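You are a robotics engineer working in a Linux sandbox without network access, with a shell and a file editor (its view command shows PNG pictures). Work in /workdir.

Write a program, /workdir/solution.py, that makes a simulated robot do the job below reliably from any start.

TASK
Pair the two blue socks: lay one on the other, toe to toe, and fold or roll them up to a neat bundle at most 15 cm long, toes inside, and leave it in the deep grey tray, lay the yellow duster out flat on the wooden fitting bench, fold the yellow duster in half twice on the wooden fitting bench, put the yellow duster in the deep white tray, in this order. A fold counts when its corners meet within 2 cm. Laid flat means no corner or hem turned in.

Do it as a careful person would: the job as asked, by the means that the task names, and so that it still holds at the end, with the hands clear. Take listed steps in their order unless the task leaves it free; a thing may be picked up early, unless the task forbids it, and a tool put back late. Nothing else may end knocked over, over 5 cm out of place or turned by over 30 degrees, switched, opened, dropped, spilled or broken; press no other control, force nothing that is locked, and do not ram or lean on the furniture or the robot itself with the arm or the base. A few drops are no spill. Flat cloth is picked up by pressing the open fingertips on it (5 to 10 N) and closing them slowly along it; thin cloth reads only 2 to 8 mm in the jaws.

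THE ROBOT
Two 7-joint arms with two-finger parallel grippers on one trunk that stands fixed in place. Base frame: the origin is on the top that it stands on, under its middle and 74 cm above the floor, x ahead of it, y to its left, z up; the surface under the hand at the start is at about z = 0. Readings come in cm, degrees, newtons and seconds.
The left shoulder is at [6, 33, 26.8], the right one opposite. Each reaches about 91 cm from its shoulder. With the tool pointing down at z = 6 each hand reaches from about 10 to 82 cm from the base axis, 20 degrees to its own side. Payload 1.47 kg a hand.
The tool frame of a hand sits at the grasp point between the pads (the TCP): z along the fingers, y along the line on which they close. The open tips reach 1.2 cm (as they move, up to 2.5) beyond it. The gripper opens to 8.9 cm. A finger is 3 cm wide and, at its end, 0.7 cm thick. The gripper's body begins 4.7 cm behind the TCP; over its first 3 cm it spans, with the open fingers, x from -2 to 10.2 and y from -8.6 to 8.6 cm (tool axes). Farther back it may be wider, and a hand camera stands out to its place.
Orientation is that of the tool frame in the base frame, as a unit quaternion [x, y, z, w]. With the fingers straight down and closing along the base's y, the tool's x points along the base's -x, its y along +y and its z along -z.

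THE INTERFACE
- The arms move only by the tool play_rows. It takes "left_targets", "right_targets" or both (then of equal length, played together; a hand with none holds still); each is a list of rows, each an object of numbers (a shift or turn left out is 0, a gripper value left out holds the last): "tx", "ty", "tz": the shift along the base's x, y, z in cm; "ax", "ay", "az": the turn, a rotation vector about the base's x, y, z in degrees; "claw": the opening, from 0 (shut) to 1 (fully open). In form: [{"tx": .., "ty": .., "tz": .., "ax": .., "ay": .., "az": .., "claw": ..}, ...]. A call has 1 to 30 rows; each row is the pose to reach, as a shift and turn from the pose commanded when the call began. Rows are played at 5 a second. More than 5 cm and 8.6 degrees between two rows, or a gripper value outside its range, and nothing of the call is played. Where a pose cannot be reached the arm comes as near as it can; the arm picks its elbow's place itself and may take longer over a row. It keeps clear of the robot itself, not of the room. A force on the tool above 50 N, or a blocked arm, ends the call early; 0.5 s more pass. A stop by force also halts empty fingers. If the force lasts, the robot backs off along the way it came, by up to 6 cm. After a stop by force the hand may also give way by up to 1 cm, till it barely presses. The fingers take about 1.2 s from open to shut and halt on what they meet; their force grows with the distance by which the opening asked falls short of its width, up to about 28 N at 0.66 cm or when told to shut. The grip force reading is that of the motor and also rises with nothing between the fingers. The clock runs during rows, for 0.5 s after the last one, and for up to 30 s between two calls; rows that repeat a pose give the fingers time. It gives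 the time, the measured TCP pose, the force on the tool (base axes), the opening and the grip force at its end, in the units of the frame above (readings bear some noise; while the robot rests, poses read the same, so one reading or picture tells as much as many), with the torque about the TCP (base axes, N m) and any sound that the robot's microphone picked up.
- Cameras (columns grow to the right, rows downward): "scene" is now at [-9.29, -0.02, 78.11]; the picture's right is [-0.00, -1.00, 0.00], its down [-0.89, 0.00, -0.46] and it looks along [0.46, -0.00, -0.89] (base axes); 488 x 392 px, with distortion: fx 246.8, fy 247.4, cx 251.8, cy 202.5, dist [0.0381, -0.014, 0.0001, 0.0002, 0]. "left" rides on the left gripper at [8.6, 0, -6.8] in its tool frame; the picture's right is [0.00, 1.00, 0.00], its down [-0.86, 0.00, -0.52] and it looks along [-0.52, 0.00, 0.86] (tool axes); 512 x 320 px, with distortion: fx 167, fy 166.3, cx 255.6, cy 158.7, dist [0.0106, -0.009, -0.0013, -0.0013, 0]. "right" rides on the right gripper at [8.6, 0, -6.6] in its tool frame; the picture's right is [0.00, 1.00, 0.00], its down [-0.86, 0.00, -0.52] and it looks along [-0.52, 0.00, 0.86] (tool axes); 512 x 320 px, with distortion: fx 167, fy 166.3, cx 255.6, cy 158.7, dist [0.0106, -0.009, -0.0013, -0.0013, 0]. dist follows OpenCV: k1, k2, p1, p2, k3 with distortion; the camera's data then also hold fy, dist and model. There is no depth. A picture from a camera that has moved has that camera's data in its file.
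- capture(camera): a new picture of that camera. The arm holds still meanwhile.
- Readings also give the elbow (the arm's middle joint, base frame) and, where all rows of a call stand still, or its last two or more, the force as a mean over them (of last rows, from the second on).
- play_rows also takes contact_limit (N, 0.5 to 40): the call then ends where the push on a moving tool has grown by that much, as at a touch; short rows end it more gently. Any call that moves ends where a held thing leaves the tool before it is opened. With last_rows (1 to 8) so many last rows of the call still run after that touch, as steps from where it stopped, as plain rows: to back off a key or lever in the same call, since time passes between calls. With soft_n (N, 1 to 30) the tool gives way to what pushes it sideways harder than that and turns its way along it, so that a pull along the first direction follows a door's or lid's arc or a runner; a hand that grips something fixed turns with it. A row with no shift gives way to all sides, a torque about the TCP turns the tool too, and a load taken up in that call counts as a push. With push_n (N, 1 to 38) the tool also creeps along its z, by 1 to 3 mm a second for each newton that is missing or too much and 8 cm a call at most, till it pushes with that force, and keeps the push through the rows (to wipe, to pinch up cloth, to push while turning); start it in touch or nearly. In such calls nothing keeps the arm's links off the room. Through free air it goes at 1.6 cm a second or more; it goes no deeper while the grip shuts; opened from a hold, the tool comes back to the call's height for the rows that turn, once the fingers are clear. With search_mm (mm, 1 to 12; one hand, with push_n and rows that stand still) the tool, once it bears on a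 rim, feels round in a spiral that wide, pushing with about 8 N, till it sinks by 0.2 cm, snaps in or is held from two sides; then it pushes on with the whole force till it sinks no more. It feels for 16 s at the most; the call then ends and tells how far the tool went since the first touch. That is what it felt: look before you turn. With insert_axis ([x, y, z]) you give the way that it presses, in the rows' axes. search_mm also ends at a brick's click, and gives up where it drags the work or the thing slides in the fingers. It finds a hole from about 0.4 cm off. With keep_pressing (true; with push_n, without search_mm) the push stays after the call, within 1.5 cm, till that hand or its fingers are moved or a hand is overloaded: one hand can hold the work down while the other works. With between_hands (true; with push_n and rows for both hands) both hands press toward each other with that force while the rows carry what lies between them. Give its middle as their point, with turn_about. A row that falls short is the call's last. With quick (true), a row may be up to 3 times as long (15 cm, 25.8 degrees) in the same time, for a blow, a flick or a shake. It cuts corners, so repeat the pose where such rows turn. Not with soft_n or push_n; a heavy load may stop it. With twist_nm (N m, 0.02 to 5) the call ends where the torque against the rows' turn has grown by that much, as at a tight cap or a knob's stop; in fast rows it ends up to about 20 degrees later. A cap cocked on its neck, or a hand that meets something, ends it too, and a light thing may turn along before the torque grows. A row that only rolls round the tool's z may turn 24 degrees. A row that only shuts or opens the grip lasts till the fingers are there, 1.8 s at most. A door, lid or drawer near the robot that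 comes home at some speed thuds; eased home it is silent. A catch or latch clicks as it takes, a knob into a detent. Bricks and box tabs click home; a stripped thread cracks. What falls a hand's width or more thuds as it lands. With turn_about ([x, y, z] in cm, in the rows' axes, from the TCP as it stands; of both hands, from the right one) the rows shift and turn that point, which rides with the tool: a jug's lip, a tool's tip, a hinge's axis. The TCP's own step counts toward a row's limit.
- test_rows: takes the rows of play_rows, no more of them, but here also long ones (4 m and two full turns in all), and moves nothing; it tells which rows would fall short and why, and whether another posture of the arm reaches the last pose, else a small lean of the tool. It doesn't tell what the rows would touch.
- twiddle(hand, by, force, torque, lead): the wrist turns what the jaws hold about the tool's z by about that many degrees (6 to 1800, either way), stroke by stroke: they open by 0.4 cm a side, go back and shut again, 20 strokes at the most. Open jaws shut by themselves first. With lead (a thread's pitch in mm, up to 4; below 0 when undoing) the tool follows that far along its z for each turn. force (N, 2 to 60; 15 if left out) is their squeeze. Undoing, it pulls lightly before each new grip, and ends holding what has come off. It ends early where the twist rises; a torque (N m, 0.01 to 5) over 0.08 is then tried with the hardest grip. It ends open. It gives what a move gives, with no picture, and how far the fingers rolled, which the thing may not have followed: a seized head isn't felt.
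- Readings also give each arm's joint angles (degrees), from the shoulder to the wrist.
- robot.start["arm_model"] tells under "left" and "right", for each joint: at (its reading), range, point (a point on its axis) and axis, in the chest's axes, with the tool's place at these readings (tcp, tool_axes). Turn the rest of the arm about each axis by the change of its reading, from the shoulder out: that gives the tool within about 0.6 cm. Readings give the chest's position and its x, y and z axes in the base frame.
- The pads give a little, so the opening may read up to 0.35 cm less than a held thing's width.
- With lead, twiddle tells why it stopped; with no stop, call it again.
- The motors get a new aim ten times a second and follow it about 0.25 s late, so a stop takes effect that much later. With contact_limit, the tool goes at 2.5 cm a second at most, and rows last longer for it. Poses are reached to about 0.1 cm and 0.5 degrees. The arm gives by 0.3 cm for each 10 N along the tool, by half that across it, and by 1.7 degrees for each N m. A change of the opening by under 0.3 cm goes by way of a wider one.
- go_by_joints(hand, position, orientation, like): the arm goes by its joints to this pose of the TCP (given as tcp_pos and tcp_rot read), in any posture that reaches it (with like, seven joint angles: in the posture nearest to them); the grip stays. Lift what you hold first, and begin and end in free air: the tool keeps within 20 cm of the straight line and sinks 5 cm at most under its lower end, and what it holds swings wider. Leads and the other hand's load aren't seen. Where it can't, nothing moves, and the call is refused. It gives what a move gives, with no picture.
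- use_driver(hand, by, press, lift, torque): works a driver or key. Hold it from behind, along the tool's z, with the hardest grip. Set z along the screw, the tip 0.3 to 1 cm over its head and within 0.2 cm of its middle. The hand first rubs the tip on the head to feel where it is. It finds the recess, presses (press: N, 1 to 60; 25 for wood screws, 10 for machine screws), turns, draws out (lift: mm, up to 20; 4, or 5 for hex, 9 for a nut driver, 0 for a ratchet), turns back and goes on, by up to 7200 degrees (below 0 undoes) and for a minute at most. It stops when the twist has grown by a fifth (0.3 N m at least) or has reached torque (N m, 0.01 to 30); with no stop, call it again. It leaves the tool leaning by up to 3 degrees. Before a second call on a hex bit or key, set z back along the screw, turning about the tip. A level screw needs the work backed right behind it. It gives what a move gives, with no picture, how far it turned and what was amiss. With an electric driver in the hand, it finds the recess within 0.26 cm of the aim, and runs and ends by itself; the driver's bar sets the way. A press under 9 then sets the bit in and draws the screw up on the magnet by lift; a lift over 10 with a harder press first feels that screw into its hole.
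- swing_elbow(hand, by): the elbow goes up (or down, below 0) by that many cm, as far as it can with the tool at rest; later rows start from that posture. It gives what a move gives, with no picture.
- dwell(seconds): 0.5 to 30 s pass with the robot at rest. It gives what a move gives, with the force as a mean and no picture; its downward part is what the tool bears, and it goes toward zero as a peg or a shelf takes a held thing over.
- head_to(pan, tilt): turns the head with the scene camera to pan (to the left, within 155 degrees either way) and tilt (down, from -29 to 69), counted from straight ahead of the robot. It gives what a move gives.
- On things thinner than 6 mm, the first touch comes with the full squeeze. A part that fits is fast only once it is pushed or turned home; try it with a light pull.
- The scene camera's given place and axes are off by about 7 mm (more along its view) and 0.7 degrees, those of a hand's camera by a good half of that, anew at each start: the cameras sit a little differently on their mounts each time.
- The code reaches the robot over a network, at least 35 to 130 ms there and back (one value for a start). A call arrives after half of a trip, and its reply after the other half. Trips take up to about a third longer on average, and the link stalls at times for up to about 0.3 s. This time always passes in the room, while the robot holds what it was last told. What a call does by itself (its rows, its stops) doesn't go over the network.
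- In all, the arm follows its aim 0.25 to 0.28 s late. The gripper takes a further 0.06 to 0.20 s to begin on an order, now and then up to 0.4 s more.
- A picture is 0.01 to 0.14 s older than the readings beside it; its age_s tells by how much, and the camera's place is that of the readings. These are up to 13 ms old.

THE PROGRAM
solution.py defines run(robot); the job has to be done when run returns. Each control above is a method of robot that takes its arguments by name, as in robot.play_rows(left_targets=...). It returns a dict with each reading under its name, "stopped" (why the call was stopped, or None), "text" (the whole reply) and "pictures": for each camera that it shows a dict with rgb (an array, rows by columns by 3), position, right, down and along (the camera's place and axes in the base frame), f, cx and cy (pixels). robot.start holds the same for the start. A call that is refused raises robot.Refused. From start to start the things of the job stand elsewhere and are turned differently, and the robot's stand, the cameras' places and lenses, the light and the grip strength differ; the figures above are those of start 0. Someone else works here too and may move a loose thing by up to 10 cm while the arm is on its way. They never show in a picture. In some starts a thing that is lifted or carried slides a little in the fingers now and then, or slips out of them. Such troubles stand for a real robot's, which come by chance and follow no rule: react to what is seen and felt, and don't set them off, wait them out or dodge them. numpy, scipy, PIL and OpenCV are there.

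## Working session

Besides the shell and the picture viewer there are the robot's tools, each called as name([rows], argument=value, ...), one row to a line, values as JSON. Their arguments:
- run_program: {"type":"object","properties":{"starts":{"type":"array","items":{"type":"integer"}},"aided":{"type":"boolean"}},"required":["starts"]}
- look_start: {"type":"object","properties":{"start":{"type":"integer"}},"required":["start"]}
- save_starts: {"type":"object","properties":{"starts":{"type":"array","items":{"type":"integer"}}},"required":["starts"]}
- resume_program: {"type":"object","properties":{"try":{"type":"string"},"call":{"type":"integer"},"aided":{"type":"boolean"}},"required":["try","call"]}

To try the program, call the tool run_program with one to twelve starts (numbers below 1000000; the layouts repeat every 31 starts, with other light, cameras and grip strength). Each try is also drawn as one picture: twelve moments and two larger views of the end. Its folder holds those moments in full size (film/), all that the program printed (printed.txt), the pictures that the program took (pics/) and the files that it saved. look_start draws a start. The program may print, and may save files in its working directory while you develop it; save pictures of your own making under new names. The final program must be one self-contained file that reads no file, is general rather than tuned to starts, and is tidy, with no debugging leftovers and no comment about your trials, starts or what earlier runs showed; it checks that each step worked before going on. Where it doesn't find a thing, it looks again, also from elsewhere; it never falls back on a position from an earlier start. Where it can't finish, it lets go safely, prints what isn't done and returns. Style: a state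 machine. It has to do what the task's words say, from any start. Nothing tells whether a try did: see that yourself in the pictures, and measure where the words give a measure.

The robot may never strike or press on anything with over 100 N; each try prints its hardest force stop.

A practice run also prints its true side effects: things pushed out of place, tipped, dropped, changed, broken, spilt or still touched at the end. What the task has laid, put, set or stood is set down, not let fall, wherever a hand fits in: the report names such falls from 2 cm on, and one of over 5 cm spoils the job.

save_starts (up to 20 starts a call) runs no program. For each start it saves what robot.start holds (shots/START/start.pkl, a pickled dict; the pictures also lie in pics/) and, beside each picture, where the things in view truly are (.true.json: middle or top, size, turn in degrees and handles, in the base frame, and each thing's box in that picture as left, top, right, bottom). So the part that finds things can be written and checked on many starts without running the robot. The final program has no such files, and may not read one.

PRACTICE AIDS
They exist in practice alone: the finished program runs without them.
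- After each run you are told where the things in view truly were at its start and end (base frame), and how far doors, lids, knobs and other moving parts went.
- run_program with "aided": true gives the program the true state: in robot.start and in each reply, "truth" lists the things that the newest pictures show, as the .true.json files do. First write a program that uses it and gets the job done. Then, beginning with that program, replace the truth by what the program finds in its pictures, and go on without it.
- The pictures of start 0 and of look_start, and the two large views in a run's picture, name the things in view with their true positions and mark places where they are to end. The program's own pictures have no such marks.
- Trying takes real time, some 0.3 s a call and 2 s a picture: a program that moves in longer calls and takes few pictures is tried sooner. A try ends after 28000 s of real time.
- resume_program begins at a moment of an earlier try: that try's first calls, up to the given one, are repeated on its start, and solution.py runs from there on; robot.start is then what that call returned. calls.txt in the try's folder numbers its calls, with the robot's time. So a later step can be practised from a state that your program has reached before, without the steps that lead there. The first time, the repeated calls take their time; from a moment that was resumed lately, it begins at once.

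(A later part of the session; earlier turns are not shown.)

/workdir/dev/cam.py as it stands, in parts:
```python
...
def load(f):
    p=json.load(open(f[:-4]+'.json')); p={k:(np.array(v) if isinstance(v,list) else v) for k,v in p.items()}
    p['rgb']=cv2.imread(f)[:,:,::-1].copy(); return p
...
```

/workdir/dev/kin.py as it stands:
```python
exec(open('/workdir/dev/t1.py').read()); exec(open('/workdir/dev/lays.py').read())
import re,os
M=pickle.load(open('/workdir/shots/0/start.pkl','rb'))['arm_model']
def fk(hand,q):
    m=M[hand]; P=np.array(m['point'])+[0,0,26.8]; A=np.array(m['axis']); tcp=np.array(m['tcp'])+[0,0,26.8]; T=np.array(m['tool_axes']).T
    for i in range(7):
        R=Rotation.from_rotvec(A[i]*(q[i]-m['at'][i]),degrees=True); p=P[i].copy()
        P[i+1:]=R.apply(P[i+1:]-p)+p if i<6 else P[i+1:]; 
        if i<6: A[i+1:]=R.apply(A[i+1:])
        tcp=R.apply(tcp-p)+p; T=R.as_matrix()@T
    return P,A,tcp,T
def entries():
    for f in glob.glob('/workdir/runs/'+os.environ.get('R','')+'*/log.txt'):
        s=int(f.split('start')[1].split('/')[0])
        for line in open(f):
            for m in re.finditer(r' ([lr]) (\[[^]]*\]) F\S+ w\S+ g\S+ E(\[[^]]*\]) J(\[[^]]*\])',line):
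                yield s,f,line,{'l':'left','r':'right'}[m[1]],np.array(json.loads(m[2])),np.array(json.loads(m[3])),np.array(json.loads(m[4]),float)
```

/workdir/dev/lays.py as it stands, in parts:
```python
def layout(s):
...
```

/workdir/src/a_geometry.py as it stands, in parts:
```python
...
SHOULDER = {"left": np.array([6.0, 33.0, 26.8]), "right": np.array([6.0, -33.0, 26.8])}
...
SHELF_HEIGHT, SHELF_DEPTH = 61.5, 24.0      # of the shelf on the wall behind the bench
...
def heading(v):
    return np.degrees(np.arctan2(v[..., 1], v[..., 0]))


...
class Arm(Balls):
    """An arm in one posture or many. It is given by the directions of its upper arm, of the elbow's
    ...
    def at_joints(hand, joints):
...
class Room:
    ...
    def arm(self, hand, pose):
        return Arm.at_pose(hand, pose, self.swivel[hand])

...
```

```bash
cd /workdir; cat > dev/t_cal.py <<'E'
exec(open('/workdir/dev/kin.py').read())
rooms={l:layout(l) for l in range(31)}
def parts(R,arm):
    gaps=R.wall_offsets - arm.centres[..., :2] @ R.wall_normals.T - arm.radii[:, None]
    before = R.wall_offsets[0] - SHELF_DEPTH - arm.ridge.centres[..., :2] @ R.wall_normals[0]
    under = SHELF_HEIGHT - arm.ridge.centres[..., 2]
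    return gaps[...,0],gaps[...,1],np.hypot(np.maximum(before, 0.0), np.maximum(under, 0.0)) + np.minimum(np.maximum(before, under), 0.0) - arm.ridge.radii
from collections import defaultdict
G=defaultdict(list); np.set_printoptions(precision=1)
for s,f,line,h,tcp,E,J in entries():
    if 'blocked' in line and f'({h} hand)' in line or 'passed its limit' in line:
        R=rooms[s%31]; b,r,sh=parts(R,Arm.at_joints(h,J))
        print('B',f.split('/')[3],h[0],J.astype(int),'back',b.argmin(),b.min().round(1),'right',r.argmin(),r.min().round(1),'shelf',sh[:7])
    else: G[s%31,h].append((J,f.split('/')[3]))
out=[[],[],[]]; names=[]
for (l,h),Js in G.items():
    for k,x in enumerate(parts(rooms[l],Arm.at_joints(h,np.array([j for j,_ in Js])))): out[k].append(x)
    names+=[(n,j.astype(int).tolist()) for j,n in Js]
for k,nm in enumerate(('back','right','shelf')):
    x=np.vstack(out[k]); print(nm,len(x)); print(np.sort(x,axis=0)[[0,3,10,30,100]])
    for i in np.argsort(x.min(1))[:5]: print('   ',names[i],x[i].argmin(),x[i].min().round(1))
E
python dev/t_cal.py
```

```text
B 027_start3 r [  53    8   12  100    9   79 -124] back 1 15.2 right 0 31.7 shelf [ 0.4  1.4  4.4  7.9 10.8 13.5 16.4]
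B 016_start348 l [ 37  18  29 133 -18  30 116] back 8 38.2 right 9 51.2 shelf [34.  31.1 28.5 31.1 34.2 37.8 37.1]
B 016_start348 r [ 61 -46 -65 180 -65  46 102] back 8 38.9 right 1 3.3 shelf [43.2 40.5 37.8 38.1 38.7 39.9 37.9]
B 027_start24 r [ 28   8   2 110   0  75 -46] back 6 4.1 right 0 21.7 shelf [ 1.1  0.7  0.2  4.1  7.4 10.3 12.4]
B 027_start24 r [ 32  18   0  89   0  81 -32] back 6 4.4 right 0 24.3 shelf [ 2.2  1.1 -0.   2.4  4.2  5.8  7.1]
B 016_start162 l [ 16  -1  38 119  -3  56 -23] back 10 30.9 right 8 49.0 shelf [38.1 33.9 29.8 26.1 22.9 20.3 16.7]
B 016_start162 r [ 22 -18  -3 133   3  69 -23] back 8 22.2 right 1 19.6 shelf [36.5 34.  31.6 25.1 19.  14.2 10.2]
B 029_start30 r [ 16 -58   0 144  -1  96  98] back 7 36.6 right 1 0.2 shelf [51.3 49.1 47.1 39.1 30.9 22.5 15.7]
B 029_start30 r [ 15 -60   0 152   0  90  98] back 7 36.3 right 1 0.4 shelf [52.  49.6 47.3 39.4 31.4 23.3 16.9]
B 022_start5 r [ 137  -18  -72  124  -19   59 -106] back 1 5.8 right 0 14.7 shelf [ 2.6  1.5  0.3  4.3  8.5 12.6 14.7]
B 014_start64 r [ 41 -12   6 119   1  73 -66] back 9 26.6 right 1 -2.0 shelf [28.1 27.8 27.6 22.3 17.  12.1  7.9]
B 012_start2 r [ 53 -11  12 141   3  51 -93] back 7 38.9 right 0 -1.7 shelf [28.5 29.6 30.7 29.2 28.3 28.1 25.9]
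B 012_start2 r [ 39 -12   7 142   2  51 -90] back 7 28.7 right 1 -2.0 shelf [28.2 27.8 27.4 24.5 22.7 22.2 19.5]
B 012_start2 r [ 28 -19  -3 148  -1  52 -89] back 7 23.7 right 1 -5.7 shelf [31.5 29.5 27.5 23.4 20.7 19.8 17.2]
B 012_start2 r [ 15   1 -10 127   0  53 -90] back 9 9.9 right 1 -3.4 shelf [23.3 20.1 17.  13.3 12.7 15.2 15.6]
B 012_start2 r [ 34 -14  10 117   3  78 -91] back 7 26.3 right 1 -2.5 shelf [29.4 28.9 28.6 22.8 16.8 10.9  6.2]
B 012_start2 r [ 12 -30   2 131   1  80 -91] back 9 23.3 right 1 -5.7 shelf [38.5 36.  33.5 25.7 17.8 10.1  4. ]
B 020_start5 r [140 -39 -61 106 -36  93 -93] back 1 -1.0 right 0 15.4 shelf [ 5.9  2.5 -0.9 -1.6 -2.7 -2.1  2.7]
B 028_start15 l [-14  -6   0 102 -12  88 107] back 7 16.7 right 1 87.7 shelf [31.5 29.2 27.  19.  10.8  2.3 -3.6]
B 030_start386 l [104 -24 -69 176 -85  10 126] back 6 44.7 right 9 51.0 shelf [33.2 31.1 29.5 33.7 38.  42.7 44.1]
B 021_start5 r [136 -30 -64 119 -35  64 -94] back 1 1.5 right 0 14.7 shelf [ 4.3  2.  -0.2  1.6  3.5  6.7  9.6]
B 021_start5 r [136 -30 -65 118 -35  64 -94] back 1 1.3 right 0 14.7 shelf [ 4.4  2.  -0.3  1.5  3.1  6.   8.6]
B 021_start5 r [149 -31 -77 113 -38  64 -92] back 1 1.7 right 0 16.5 shelf [5.5 3.1 0.8 2.7 4.4 7.3 9.8]
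B 021_start5 r [146 -26 -77 114 -32  61 -96] back 1 3.1 right 0 15.9 shelf [ 4.1  2.  -0.1  2.2  4.5  7.7  9.8]
B 021_start5 r [145 -26 -77 114 -31  60 -97] back 1 2.9 right 0 15.8 shelf [ 4.1  2.  -0.1  2.2  4.3  7.3  9.1]
B 021_start5 r [147 -30 -78 114 -34  62 -94] back 1 1.6 right 0 16.2 shelf [5.4 3.1 0.9 3.  4.7 7.3 9. ]
B 021_start5 r [ 143  -24  -78  115  -26   59 -100] back 1 3.3 right 0 15.4 shelf [ 3.7  1.8 -0.1  2.4  4.7  7.6  8.7]
B 021_start5 r [141 -36 -70 112 -47  71 -76] back 1 -0.8 right 0 15.5 shelf [6.3 3.5 0.7 1.7 2.1 2.8 4.7]
B 021_start5 r [139 -35 -73 111 -37  68 -82] back 1 -1.1 right 0 15.2 shelf [6.3 3.5 0.8 1.9 2.5 2.8 2.5]
B 021_start5 r [145 -32 -81 108 -37  67 -79] back 1 0.1 right 0 16.0 shelf [5.9 3.3 0.8 2.3 3.3 4.  3.6]
B 021_start5 r [145 -33 -80 106 -36  70 -82] back 1 -0.1 right 0 16.0 shelf [6.  3.3 0.6 1.7 2.4 2.7 2.3]
B 021_start5 r [144 -28 -83 107 -32  66 -83] back 1 1.3 right 0 15.7 shelf [ 4.7  2.3 -0.1  1.6  2.7  3.5  2.9]
B 021_start5 r [142 -30 -82 110 -36  60 -79] back 1 0.3 right 0 15.5 shelf [5.5 3.1 0.8 2.7 4.  5.1 3.6]
B 021_start5 r [143 -32 -84 106 -38  73 -73] back 1 -0.5 right 0 15.7 shelf [6.1 3.5 0.9 2.4 3.4 4.  3.4]
B 028_start5 r [140 -43 -62 113 -40  88 -94] back 1 -2.5 right 0 15.5 shelf [7.8 4.6 1.3 1.2 0.7 0.6 4.2]
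B 028_start5 r [136 -41 -61 115 -38  83 -96] back 1 -2.4 right 0 14.7 shelf [7.1 4.  0.9 1.1 0.9 0.9 3.9]
B 028_start5 r [133 -40 -60 119 -38  78 -96] back 1 -2.3 right 0 14.2 shelf [6.9 4.  1.1 1.8 2.  2.6 5.2]
B 028_start5 r [129 -38 -58 124 -39  72 -97] back 1 -1.8 right 0 13.6 shelf [6.3 3.7 1.1 2.5 3.4 4.8 7.2]
B 028_start5 r [124 -36 -57 130 -41  61 -96] back 1 -1.4 right 0 12.8 shelf [6.  3.8 1.7 3.9 5.6 7.7 9.1]
B 028_start5 r [ 21  -5   3 130   1  55  15] back 8 1.1 right 0 13.3 shelf [ 0.3  0.3  0.4  5.2  9.3 13.1 13.4]
B 028_start5 r [ 32   3   0 120  -2  58   2] back 6 6.5 right 0 15.4 shelf [ 0.8  0.7  0.6  5.2  9.  12.6 13. ]
B 028_start5 r [ 32  -3  -4 128   1  56   1] back 6 4.8 right 0 13.8 shelf [ 0.4  0.5  0.5  5.3  9.4 13.2 13.6]
B 028_start5 r [ 19  -9   5 135   1  55  -1] back 6 3.8 right 0 12.4 shelf [ 0.2  0.4  0.5  5.4  9.6 13.5 14. ]
B 028_start5 r [ 24  -8   1 134   0  55   0] back 6 4.0 right 0 12.6 shelf [ 0.3  0.4  0.5  5.4  9.6 13.5 13.9]
B 028_start5 r [ 20  -9   4 135   1  54  -1] back 9 3.7 right 0 12.4 shelf [ 0.2  0.4  0.5  5.4  9.6 13.5 13.8]
B 028_start5 r [ 20 -10   4 136   1  54  -1] back 9 3.9 right 0 12.1 shelf [ 0.2  0.4  0.5  5.4  9.6 13.5 13.8]
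B 028_start5 r [ 20  -9   4 135   1  55  -2] back 6 3.8 right 0 12.4 shelf [ 0.2  0.4  0.5  5.4  9.6 13.5 13.9]
B 028_start5 r [ 19  -9   5 134   1  55  -2] back 9 3.6 right 0 12.4 shelf [ 0.1  0.2  0.3  5.1  9.2 13.  13.3]
B 028_start5 r [ 19  -9   5 134   1  55  -2] back 9 3.6 right 0 12.4 shelf [ 0.1  0.2  0.3  5.1  9.2 13.  13.3]
B 028_start5 r [ 23  -8   1 134   0  55  -1] back 6 3.5 right 0 12.6 shelf [ 0.3  0.4  0.5  5.4  9.6 13.5 13.9]
B 030_start402 r [ 54 -44 -26 151 -18  71 -97] back 7 29.5 right 1 -7.6 shelf [36.3 34.5 32.7 27.6 22.7 18.4 14.5]
B 030_start402 r [ 29 -51  -5 142  -6  92 -59] back 7 33.8 right 1 -3.1 shelf [45.7 43.9 42.2 34.8 27.2 19.4 13.2]
B 030_start402 r [ 29 -51  -5 147  -6  88 -58] back 7 33.5 right 1 -3.1 shelf [45.5 43.6 41.8 34.6 27.3 19.9 14.1]
B 028_start3 r [ 60  23  -6  70   2 106 131] back 1 16.2 right 0 35.4 shelf [2.2 2.1 4.  5.4 6.3 6.8 9.1]
B 028_start3 r [51 19  6 80 -2 84 -2] back 1 14.6 right 0 34.6 shelf [1.9 1.  2.5 4.6 6.2 7.4 9.3]
B 014_start250 r [ 38 -14   6 121   1  73 -74] back 9 25.9 right 1 -2.9 shelf [29.  28.5 28.  22.4 16.8 11.6  7.3]
B 029_start1 r [ 17 -49  -9 142 -11  82  79] back 8 34.1 right 1 -5.1 shelf [52.3 49.6 47.  39.  30.8 22.4 15.3]
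B 029_start1 r [ 16 -50  -9 149 -11  75  79] back 8 33.9 right 1 -4.9 shelf [52.7 49.8 47.  39.2 31.4 23.5 16.7]
B 029_start1 l [ 72   4  -1 151 -25  29  33] back 8 46.5 right 8 35.4 shelf [41.  38.1 35.2 37.1 39.5 42.6 43.7]
B 029_start1 r [ 31  -8  -6 173  19   2  65] back 8 31.9 right 1 1.8 shelf [32.8 32.  31.5 33.5 36.4 40.1 35. ]
B 016_start69 l [152 -52 -69 110 -44  92 -30] back 6 29.9 right 8 52.7 shelf [20.4 17.5 14.7 14.6 13.9 13.  13.3]
B 016_start69 r [ 13 -44  15 142  10  77 156] back 10 36.8 right 1 19.3 shelf [50.  48.3 46.6 39.2 31.6 24.  17.4]
B 023_start7 l [-38 -32   1 176   0  36  53] back 9 41.3 right 1 81.5 shelf [41.4 40.6 39.8 38.4 37.8 38.2 34.4]
B 016_start317 l [ 22  -3  28 113   4  74  30] back 8 26.9 right 7 57.3 shelf [38.3 34.1 29.9 25.1 20.5 16.2 12.5]
B 016_start317 r [ 13 -46  24 146  13  74 -50] back 9 38.6 right 1 20.3 shelf [51.  49.8 48.5 41.6 34.5 27.5 21.3]
B 028_start24 r [ 55  23   1  70   0 100 150] back 1 15.5 right 0 25.6 shelf [2.4 1.7 3.2 4.8 5.9 6.7 8.9]
B 028_start24 r [ 52  15   6  90  -2  80 -13] back 1 14.7 right 0 23.6 shelf [ 1.4  1.1  3.   5.6  7.8  9.6 11.7]
B 028_start24 r [58 12  1 95  0 73 -9] back 1 15.2 right 0 22.8 shelf [ 0.9  1.3  3.8  6.6  8.9 10.9 12.7]
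B 022_start24 r [ -2 -33   3 160   3  53 -21] back 8 -1.7 right 1 9.4 shelf [ 3.2  3.2  3.3  8.1 12.4 16.4 16.7]
B 022_start24 r [  2 -31  -1 160   0  52 -71] back 7 -1.4 right 1 9.3 shelf [ 2.7  2.9  3.1  8.3 12.9 17.1 17.5]
B 022_start24 r [  0 -33   1 161  -1  52 -71] back 9 -1.3 right 1 9.0 shelf [ 3.2  3.3  3.4  8.4 12.8 16.9 17.3]
B 022_start24 r [  2 -31  -1 160   0  51 -70] back 9 -1.5 right 1 9.3 shelf [ 2.7  2.9  3.1  8.3 12.9 17.1 17.4]
B 029_start19 l [ 78  20  -7 130 -22  32  17] back 10 43.3 right 8 44.8 shelf [40.2 37.2 34.4 36.1 38.4 41.3 42. ]
B 029_start19 r [  9 -16 -12 181  17   3  54] back 10 35.7 right 1 19.4 shelf [39.  36.7 34.6 36.1 38.5 41.9 36.9]
B 031_start433 l [ -4 -18   0 165   0  34  -2] back 8 21.1 right 1 71.7 shelf [33.5 30.7 28.1 26.8 27.2 29.2 26.4]
B 023_start24 l [56 37  1 91 -5 55 85] back 7 5.3 right 6 53.7 shelf [22.9 19.7 16.7 17.3 20.1 24.1 24.8]
B 023_start24 l [57 37  0 86 -7 66 88] back 7 4.3 right 6 53.2 shelf [22.8 19.3 16.1 15.7 17.8 21.3 22.8]
B 021_start13 r [-29 -67  19 172  19  74 153] back 7 36.8 right 10 -1.5 shelf [54.4 50.3 46.2 40.1 34.3 28.8 24. ]
B 021_start13 r [-26 -65  18 173  17  72 156] back 7 36.5 right 10 -1.3 shelf [54.1 50.  46.  40.1 34.4 29.2 24.4]
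B 021_start13 r [-25 -65  18 173  16  71 156] back 7 36.4 right 10 -1.3 shelf [54.2 50.2 46.2 40.2 34.4 29.2 24.3]
B 021_start13 r [-25 -65  17 173  16  71 156] back 7 36.5 right 10 -1.4 shelf [54.3 50.3 46.2 40.2 34.4 29.2 24.3]
B 021_start13 r [-25 -65  17 173  16  72 156] back 7 36.5 right 10 -1.3 shelf [54.3 50.3 46.2 40.2 34.4 29.2 24.4]
B 021_start13 r [-25 -65  17 174  16  72 156] back 7 36.7 right 10 -1.4 shelf [54.3 50.3 46.2 40.3 34.7 29.7 25. ]
B 021_start13 r [-23 -66  16 174  15  72 156] back 7 36.9 right 10 -1.1 shelf [54.9 51.  47.  40.9 35.  29.7 24.8]
B 021_start13 r [-23 -66  16 174  15  72 156] back 7 36.9 right 10 -1.1 shelf [54.9 51.  47.  40.9 35.  29.7 24.8]
B 021_start13 r [-23 -66  16 174  15  72 156] back 7 36.9 right 10 -1.1 shelf [54.9 51.  47.  40.9 35.  29.7 24.8]
B 021_start13 r [-22 -66  16 174  14  72 156] back 7 36.8 right 10 -1.0 shelf [55.  51.1 47.1 41.  35.1 29.7 24.8]
B 021_start13 r [-22 -66  16 174  14  72 156] back 7 36.8 right 10 -1.0 shelf [55.  51.1 47.1 41.  35.1 29.7 24.8]
B 021_start13 r [-22 -66  15 174  14  72 156] back 7 36.9 right 10 -1.0 shelf [55.1 51.1 47.2 41.  35.1 29.8 24.8]
B 021_start13 r [-22 -64  15 174  14  71 156] back 7 36.5 right 10 -1.1 shelf [54.3 50.4 46.4 40.4 34.7 29.7 24.9]
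B 021_start13 r [-21 -65  15 174  14  71 156] back 7 36.6 right 10 -0.8 shelf [54.8 50.8 46.9 40.8 35.  29.7 24.8]
B 028_start8 l [-13  -6  -1 101 -12  89 107] back 7 16.8 right 1 87.8 shelf [31.6 29.3 27.1 19.1 10.9  2.4 -4.1]
B 028_start8 r [ 99 -33  -9 150   7  73 127] back 1 51.4 right 2 16.6 shelf [31.7 34.5 37.3 38.4 39.3 40.1 41. ]
B 018_start27 r [ 30  17  10  92   1  62 -32] back 6 9.7 right 0 18.9 shelf [2.3 1.2 0.1 2.7 4.8 6.6 5.6]
B 018_start27 r [ 29  17  11  93   1  57 -32] back 6 9.6 right 0 18.9 shelf [2.4 1.3 0.3 3.  5.2 7.1 5.7]
B 018_start27 r [ 28  15  12  96   0  56 -32] back 6 9.8 right 0 18.4 shelf [ 2.   1.  -0.   2.9  5.2  7.3  5.8]
B 018_start27 r [ 28  16  13  94   0  56 -31] back 1 9.8 right 0 18.7 shelf [ 2.2  1.1 -0.   2.8  5.   6.8  5.2]
B 023_start5 l [55 37  2 90 -5 56 79] back 8 4.9 right 6 48.8 shelf [22.8 19.5 16.5 17.  19.6 23.6 24.3]
B 023_start5 l [ 46  19  11 105 -10  60 -18] back 8 8.1 right 6 51.0 shelf [26.9 23.  19.2 15.5 14.4 16.  16.7]
B 030_start380 r [ 22   5   8  88 -11  95 127] back 7 16.5 right 1 25.5 shelf [26.  24.7 23.6 16.4  9.   1.3 -4. ]
B 030_start373 r [ 18 -50  -8 141  -9  86  79] back 8 35.3 right 1 -5.4 shelf [52.5 50.  47.6 39.6 31.3 22.9 15.8]
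B 030_start373 r [ 17 -50  -8 146  -9  82  80] back 8 35.4 right 1 -5.1 shelf [52.5 49.8 47.2 39.3 31.3 23.2 16.4]
B 016_start131 l [ 41  -3  10 112   4  74  29] back 8 27.3 right 9 56.8 shelf [38.2 34.  29.9 25.2 20.5 16.1 12.3]
B 016_start131 r [ 15 -47  22 146  12  74 -47] back 9 38.8 right 1 19.4 shelf [51.3 50.1 48.9 41.9 34.8 27.7 21.5]
B 028_start2 r [102  -3 -15 130   5  69 -95] back 1 48.4 right 0 -0.1 shelf [28.2 30.9 33.6 34.3 35.1 36.1 36.9]
B 028_start2 r [100  -4 -20 141   9  51 -76] back 6 46.2 right 0 -0.4 shelf [27.2 29.5 31.9 32.8 34.1 35.9 35.3]
B 028_start2 r [ 102   -2   16  147   77  125 -104] back 1 52.1 right 0 0.2 shelf [34.3 38.8 43.2 47.  50.8 54.8 62.3]
B 027_start5 r [ 36 -26  -1 144   0  38 -48] back 6 10.8 right 1 7.6 shelf [ 0.7  0.3  0.   3.8  7.  10.   7.2]
B 020_start13 r [-36   2  46 108   9  62 117] back 10 4.7 right 1 -3.6 shelf [22.7 19.7 16.8  9.7  4.4  4.3  3.5]
back 20149
[[ 7.  -2.   3.6  3.2  4.9  5.  -0.4 -3.   0.  -0.2  0.2]
 [ 7.3 -1.6  4.1  3.8  5.8  7.7  0.6  0.7  0.2  0.3  0.7]
 [ 7.9  0.1  5.1  6.8  8.4  8.1  0.9  1.   0.4  0.8  0.9]
 [13.3  5.3 12.7 11.5  9.8  8.8  1.6  1.3  0.8  1.3  1.7]
 [14.7  7.8 16.  14.1 12.  11.   3.9  2.   1.3  2.   2.4]]
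    ('029_start15', [3, 45, 2, 84, -1, 68, -88]) 7 -3.0
    ('029_start15', [27, 68, 4, 43, 6, 85, 121]) 7 -2.6
    ('028_start24', [-15, 45, 74, 102, -46, 70, -108]) 1 -2.0
    ('023_start24', [-15, 44, 73, 102, -46, 70, -108]) 1 -1.8
    ('022_start5', [160, -46, -88, 122, -50, 69, -84]) 1 -1.7
right 20149
[[-1.6 -5.1  0.5  3.9  4.3  6.1 -1.  -1.   0.4  1.  -1.5]
 [ 0.  -4.2  1.2  4.6  4.9  6.5 -0.8 -0.8  0.6  1.2 -1.3]
 [ 0.5 -1.6  1.8  7.8  6.8  6.9  0.3  0.   0.8  1.7  6.7]
 [ 1.4 -0.1  3.8  8.7  8.   7.8  1.5  2.   0.9  1.8  7.4]
 [ 1.9  0.9  6.8  9.6  9.1  8.4  2.1  4.4  1.1  4.   9. ]]
    ('030_start373', [17, -50, -8, 146, -9, 82, 80]) 1 -5.1
    ('030_start373', [19, -43, -10, 136, -6, 92, 79]) 1 -4.9
    ('029_start1', [16, -50, -9, 149, -11, 75, 79]) 1 -4.9
    ('029_start1', [20, -35, -12, 130, -6, 94, 78]) 1 -4.2
    ('030_start402', [29, -51, -5, 148, -6, 88, -59]) 1 -3.1
shelf 20149
[[ 0.3  0.7  0.1  0.5 -1.4 -1.6 -4.5]
 [ 0.9  1.2  0.5  1.5 -1.  -1.5 -3.7]
 [ 1.   1.7  1.   2.8 -0.6 -1.3 -3.3]
 [ 1.2  1.9  2.5  4.2 -0.2 -1.1 -2.5]
 [ 2.1  2.7  3.2  5.6  1.9 -0.5 -1.1]]
    ('029_start11', [12, -7, -6, 100, 7, 98, -146]) 6 -4.5
    ('028_start5', [27, 15, -10, 77, -10, 85, 79]) 6 -4.3
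    ('029_start30', [31, 0, 6, 94, -10, 94, 127]) 6 -3.8
    ('030_start387', [16, -4, -4, 98, 7, 98, -146]) 6 -3.7
    ('031_start414', [5, -10, -3, 103, 6, 97, -146]) 6 -3.6
```

```bash
cd /workdir; cat > dev/t_cal2.py <<'E'
exec(open('/workdir/dev/kin.py').read())
rooms={l:layout(l) for l in range(31)}
for l in (0,1,2,3,6,13,16,17,22,23,29,30,14):
    R=rooms[l]; n=R.wall_normals; edge=n@R.bench.centre+np.array([39,67]); print(l,heading(n).round(),(R.wall_offsets-n@SHOULDER['right'][:2]).round(1),(edge-n@SHOULDER['right'][:2]).round(1))
seen=set()
for s,f,line,h,tcp,E,J in entries():
    if h=='right' and s%31 in(2,6,13,16,17,22,23,29) and (J[0]>80 or J[0]<-50):
        k=(s%31,*(J[:3]//6))
        if k not in seen: seen.add(k); print(f.split('/')[3],J.astype(int),'BLOCK' if 'blocked' in line else '')
for k in sorted(map(int,os.listdir('/workdir/shots'))):
    if k%31 in(2,6,13,16,17,22,23,29): print(k,np.round(pickle.load(open(f'/workdir/shots/{k}/start.pkl','rb'))['right_joint angles']).astype(int),end='; ')
E
python dev/t_cal2.py; grep -h -i "pressed\|side eff" runs/028_start2/*.txt | head -5; ls runs/028_start2
```

```text
0 [  0. -90.] [67.5 34.5] [67.5 34.5]
1 [  0. -90.] [67.5 14.5] [67.5 14.5]
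2 [  0. -90.] [62.5  9.5] [62.5  9.5]
3 [ -45. -135.] [25.9 38.4] [25.9 38.4]
6 [  0. -90.] [62.5  9.5] [62.5  9.5]
13 [  0. -90.] [62.5  9.5] [62.5  9.5]
16 [  0. -90.] [62.5  9.5] [62.5  9.5]
17 [  0. -90.] [62.5  9.5] [62.5  9.5]
22 [  0. -90.] [62.5  9.5] [62.5  9.5]
23 [  0. -90.] [62.5  9.5] [62.5  9.5]
29 [  0. -90.] [62.5  9.5] [62.5  9.5]
30 [  0. -90.] [62.5 19.5] [62.5 19.5]
14 [  0. -90.] [67.5 14.5] [67.5 14.5]
018_start16 [ 82  29 -22 114  16  40 146] 
018_start16 [ 84  20 -25 112  11  50 150] 
022_start13 [-102  -34  118  104   34   63  128] 
022_start13 [-99 -38 113 104  38  65 125] 
018_start13 [-113  -15  142  110   11   59   -9] 
018_start13 [-98 -25 151 111  16  48 -70] 
018_start13 [-99 -31 152 113  22  41 -74] 
018_start13 [-113  -36  138   59   24   87  -43] 
018_start13 [-112  -34  137   62   23   89  -44] 
018_start13 [-116  -39  138   54   25   95  -44] 
018_start13 [-72 -32 146 115  26  41 -18] 
018_start13 [-73 -32 146 114  27  42 -19] 
018_start13 [-69 -23 141 113  19  51 -13] 
018_start13 [-77 -19 134  93  17  61 -10] 
018_start13 [-83 -26 134 116  24  48 -25] 
018_start13 [-88 -32 140 117  31  42 -29] 
018_start13 [-62  -8 132  94   6  80 -14] 
018_start13 [-62  -7 131  95   5  81 -13] 
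018_start13 [-61  -6 131  96   5  80 -13] 
018_start13 [-112  -55  142   78   35   59  -58] 
018_start13 [-110  -48  138   76   33   67  -57] 
018_start13 [-89 -25 133  86  27  67 -41] 
018_start13 [-102  -63  116   73   55   76  113] 
018_start13 [-103  -66  120   74   57   70  112] 
018_start13 [-104  -68  121   74   58   70  112] 
018_start13 [-62 -54 113 109  59  61 122] 
018_start13 [-57 -49 104 108  52  68 125] 
018_start13 [-107  -40  109   85   38   82   67] 
028_start2 [ 93   5   3 130   0  45 -72] 
028_start2 [102  -3 -15 130   5  69 -95] BLOCK
028_start2 [100  -4 -20 141   9  51 -76] BLOCK
028_start2 [ 102   -2   16  147   77  125 -104] BLOCK
023_start13 [-108  -37  118  100   36   65  127] 
023_start13 [-128  -25  145  101   16   59  139] 
027_start2 [ 84  25  -7 125  -5  18 114] 
027_start2 [ 81  26  -4 113  -1  35 109] 
028_start13 [ 90   5   6 130   0  45 -73] 
2 [  40   16    5   91   -1   73 -135]; 6 [  43   19    5   82   -2   78 -132]; 13 [-102  -26   87  102   27   81  160]; 16 [  46    6    4  102    0   73 -130]; 17 [  36   12    6   87   -1   82 -138]; 22 [  27   10   14  103   -3   67 -138]; 23 [  43   19    4   83   -1   78 -133]; 29 [  45    4    4   97    0   79 -131]; 33 [  45    4    4   99    0   77 -131]; 44 [ 53   7 -55 114   7  62 175]; 47 [  36   13    7   93   -2   74 -136]; 53 [  45    5    5   96    0   78 -130]; 60 [  28   10   14   96   -2   74 -138]; 64 [  46    6    5   92    0   82 -130]; 75 [-57 -31  47 130  23  74 159]; 78 [  28    9   12   90   -2   81 -139]; 91 [  32   12    9  101   -2   67 -138]; 106 [-102  -26   89  105   26   77  160]; 250 [  43    2    5   98    0   80 -132]; 312 [  26   19   16   91   -5   71 -138]; calls.txt
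film
film.png
log.txt
pics
printed.txt
solution.py
views
```

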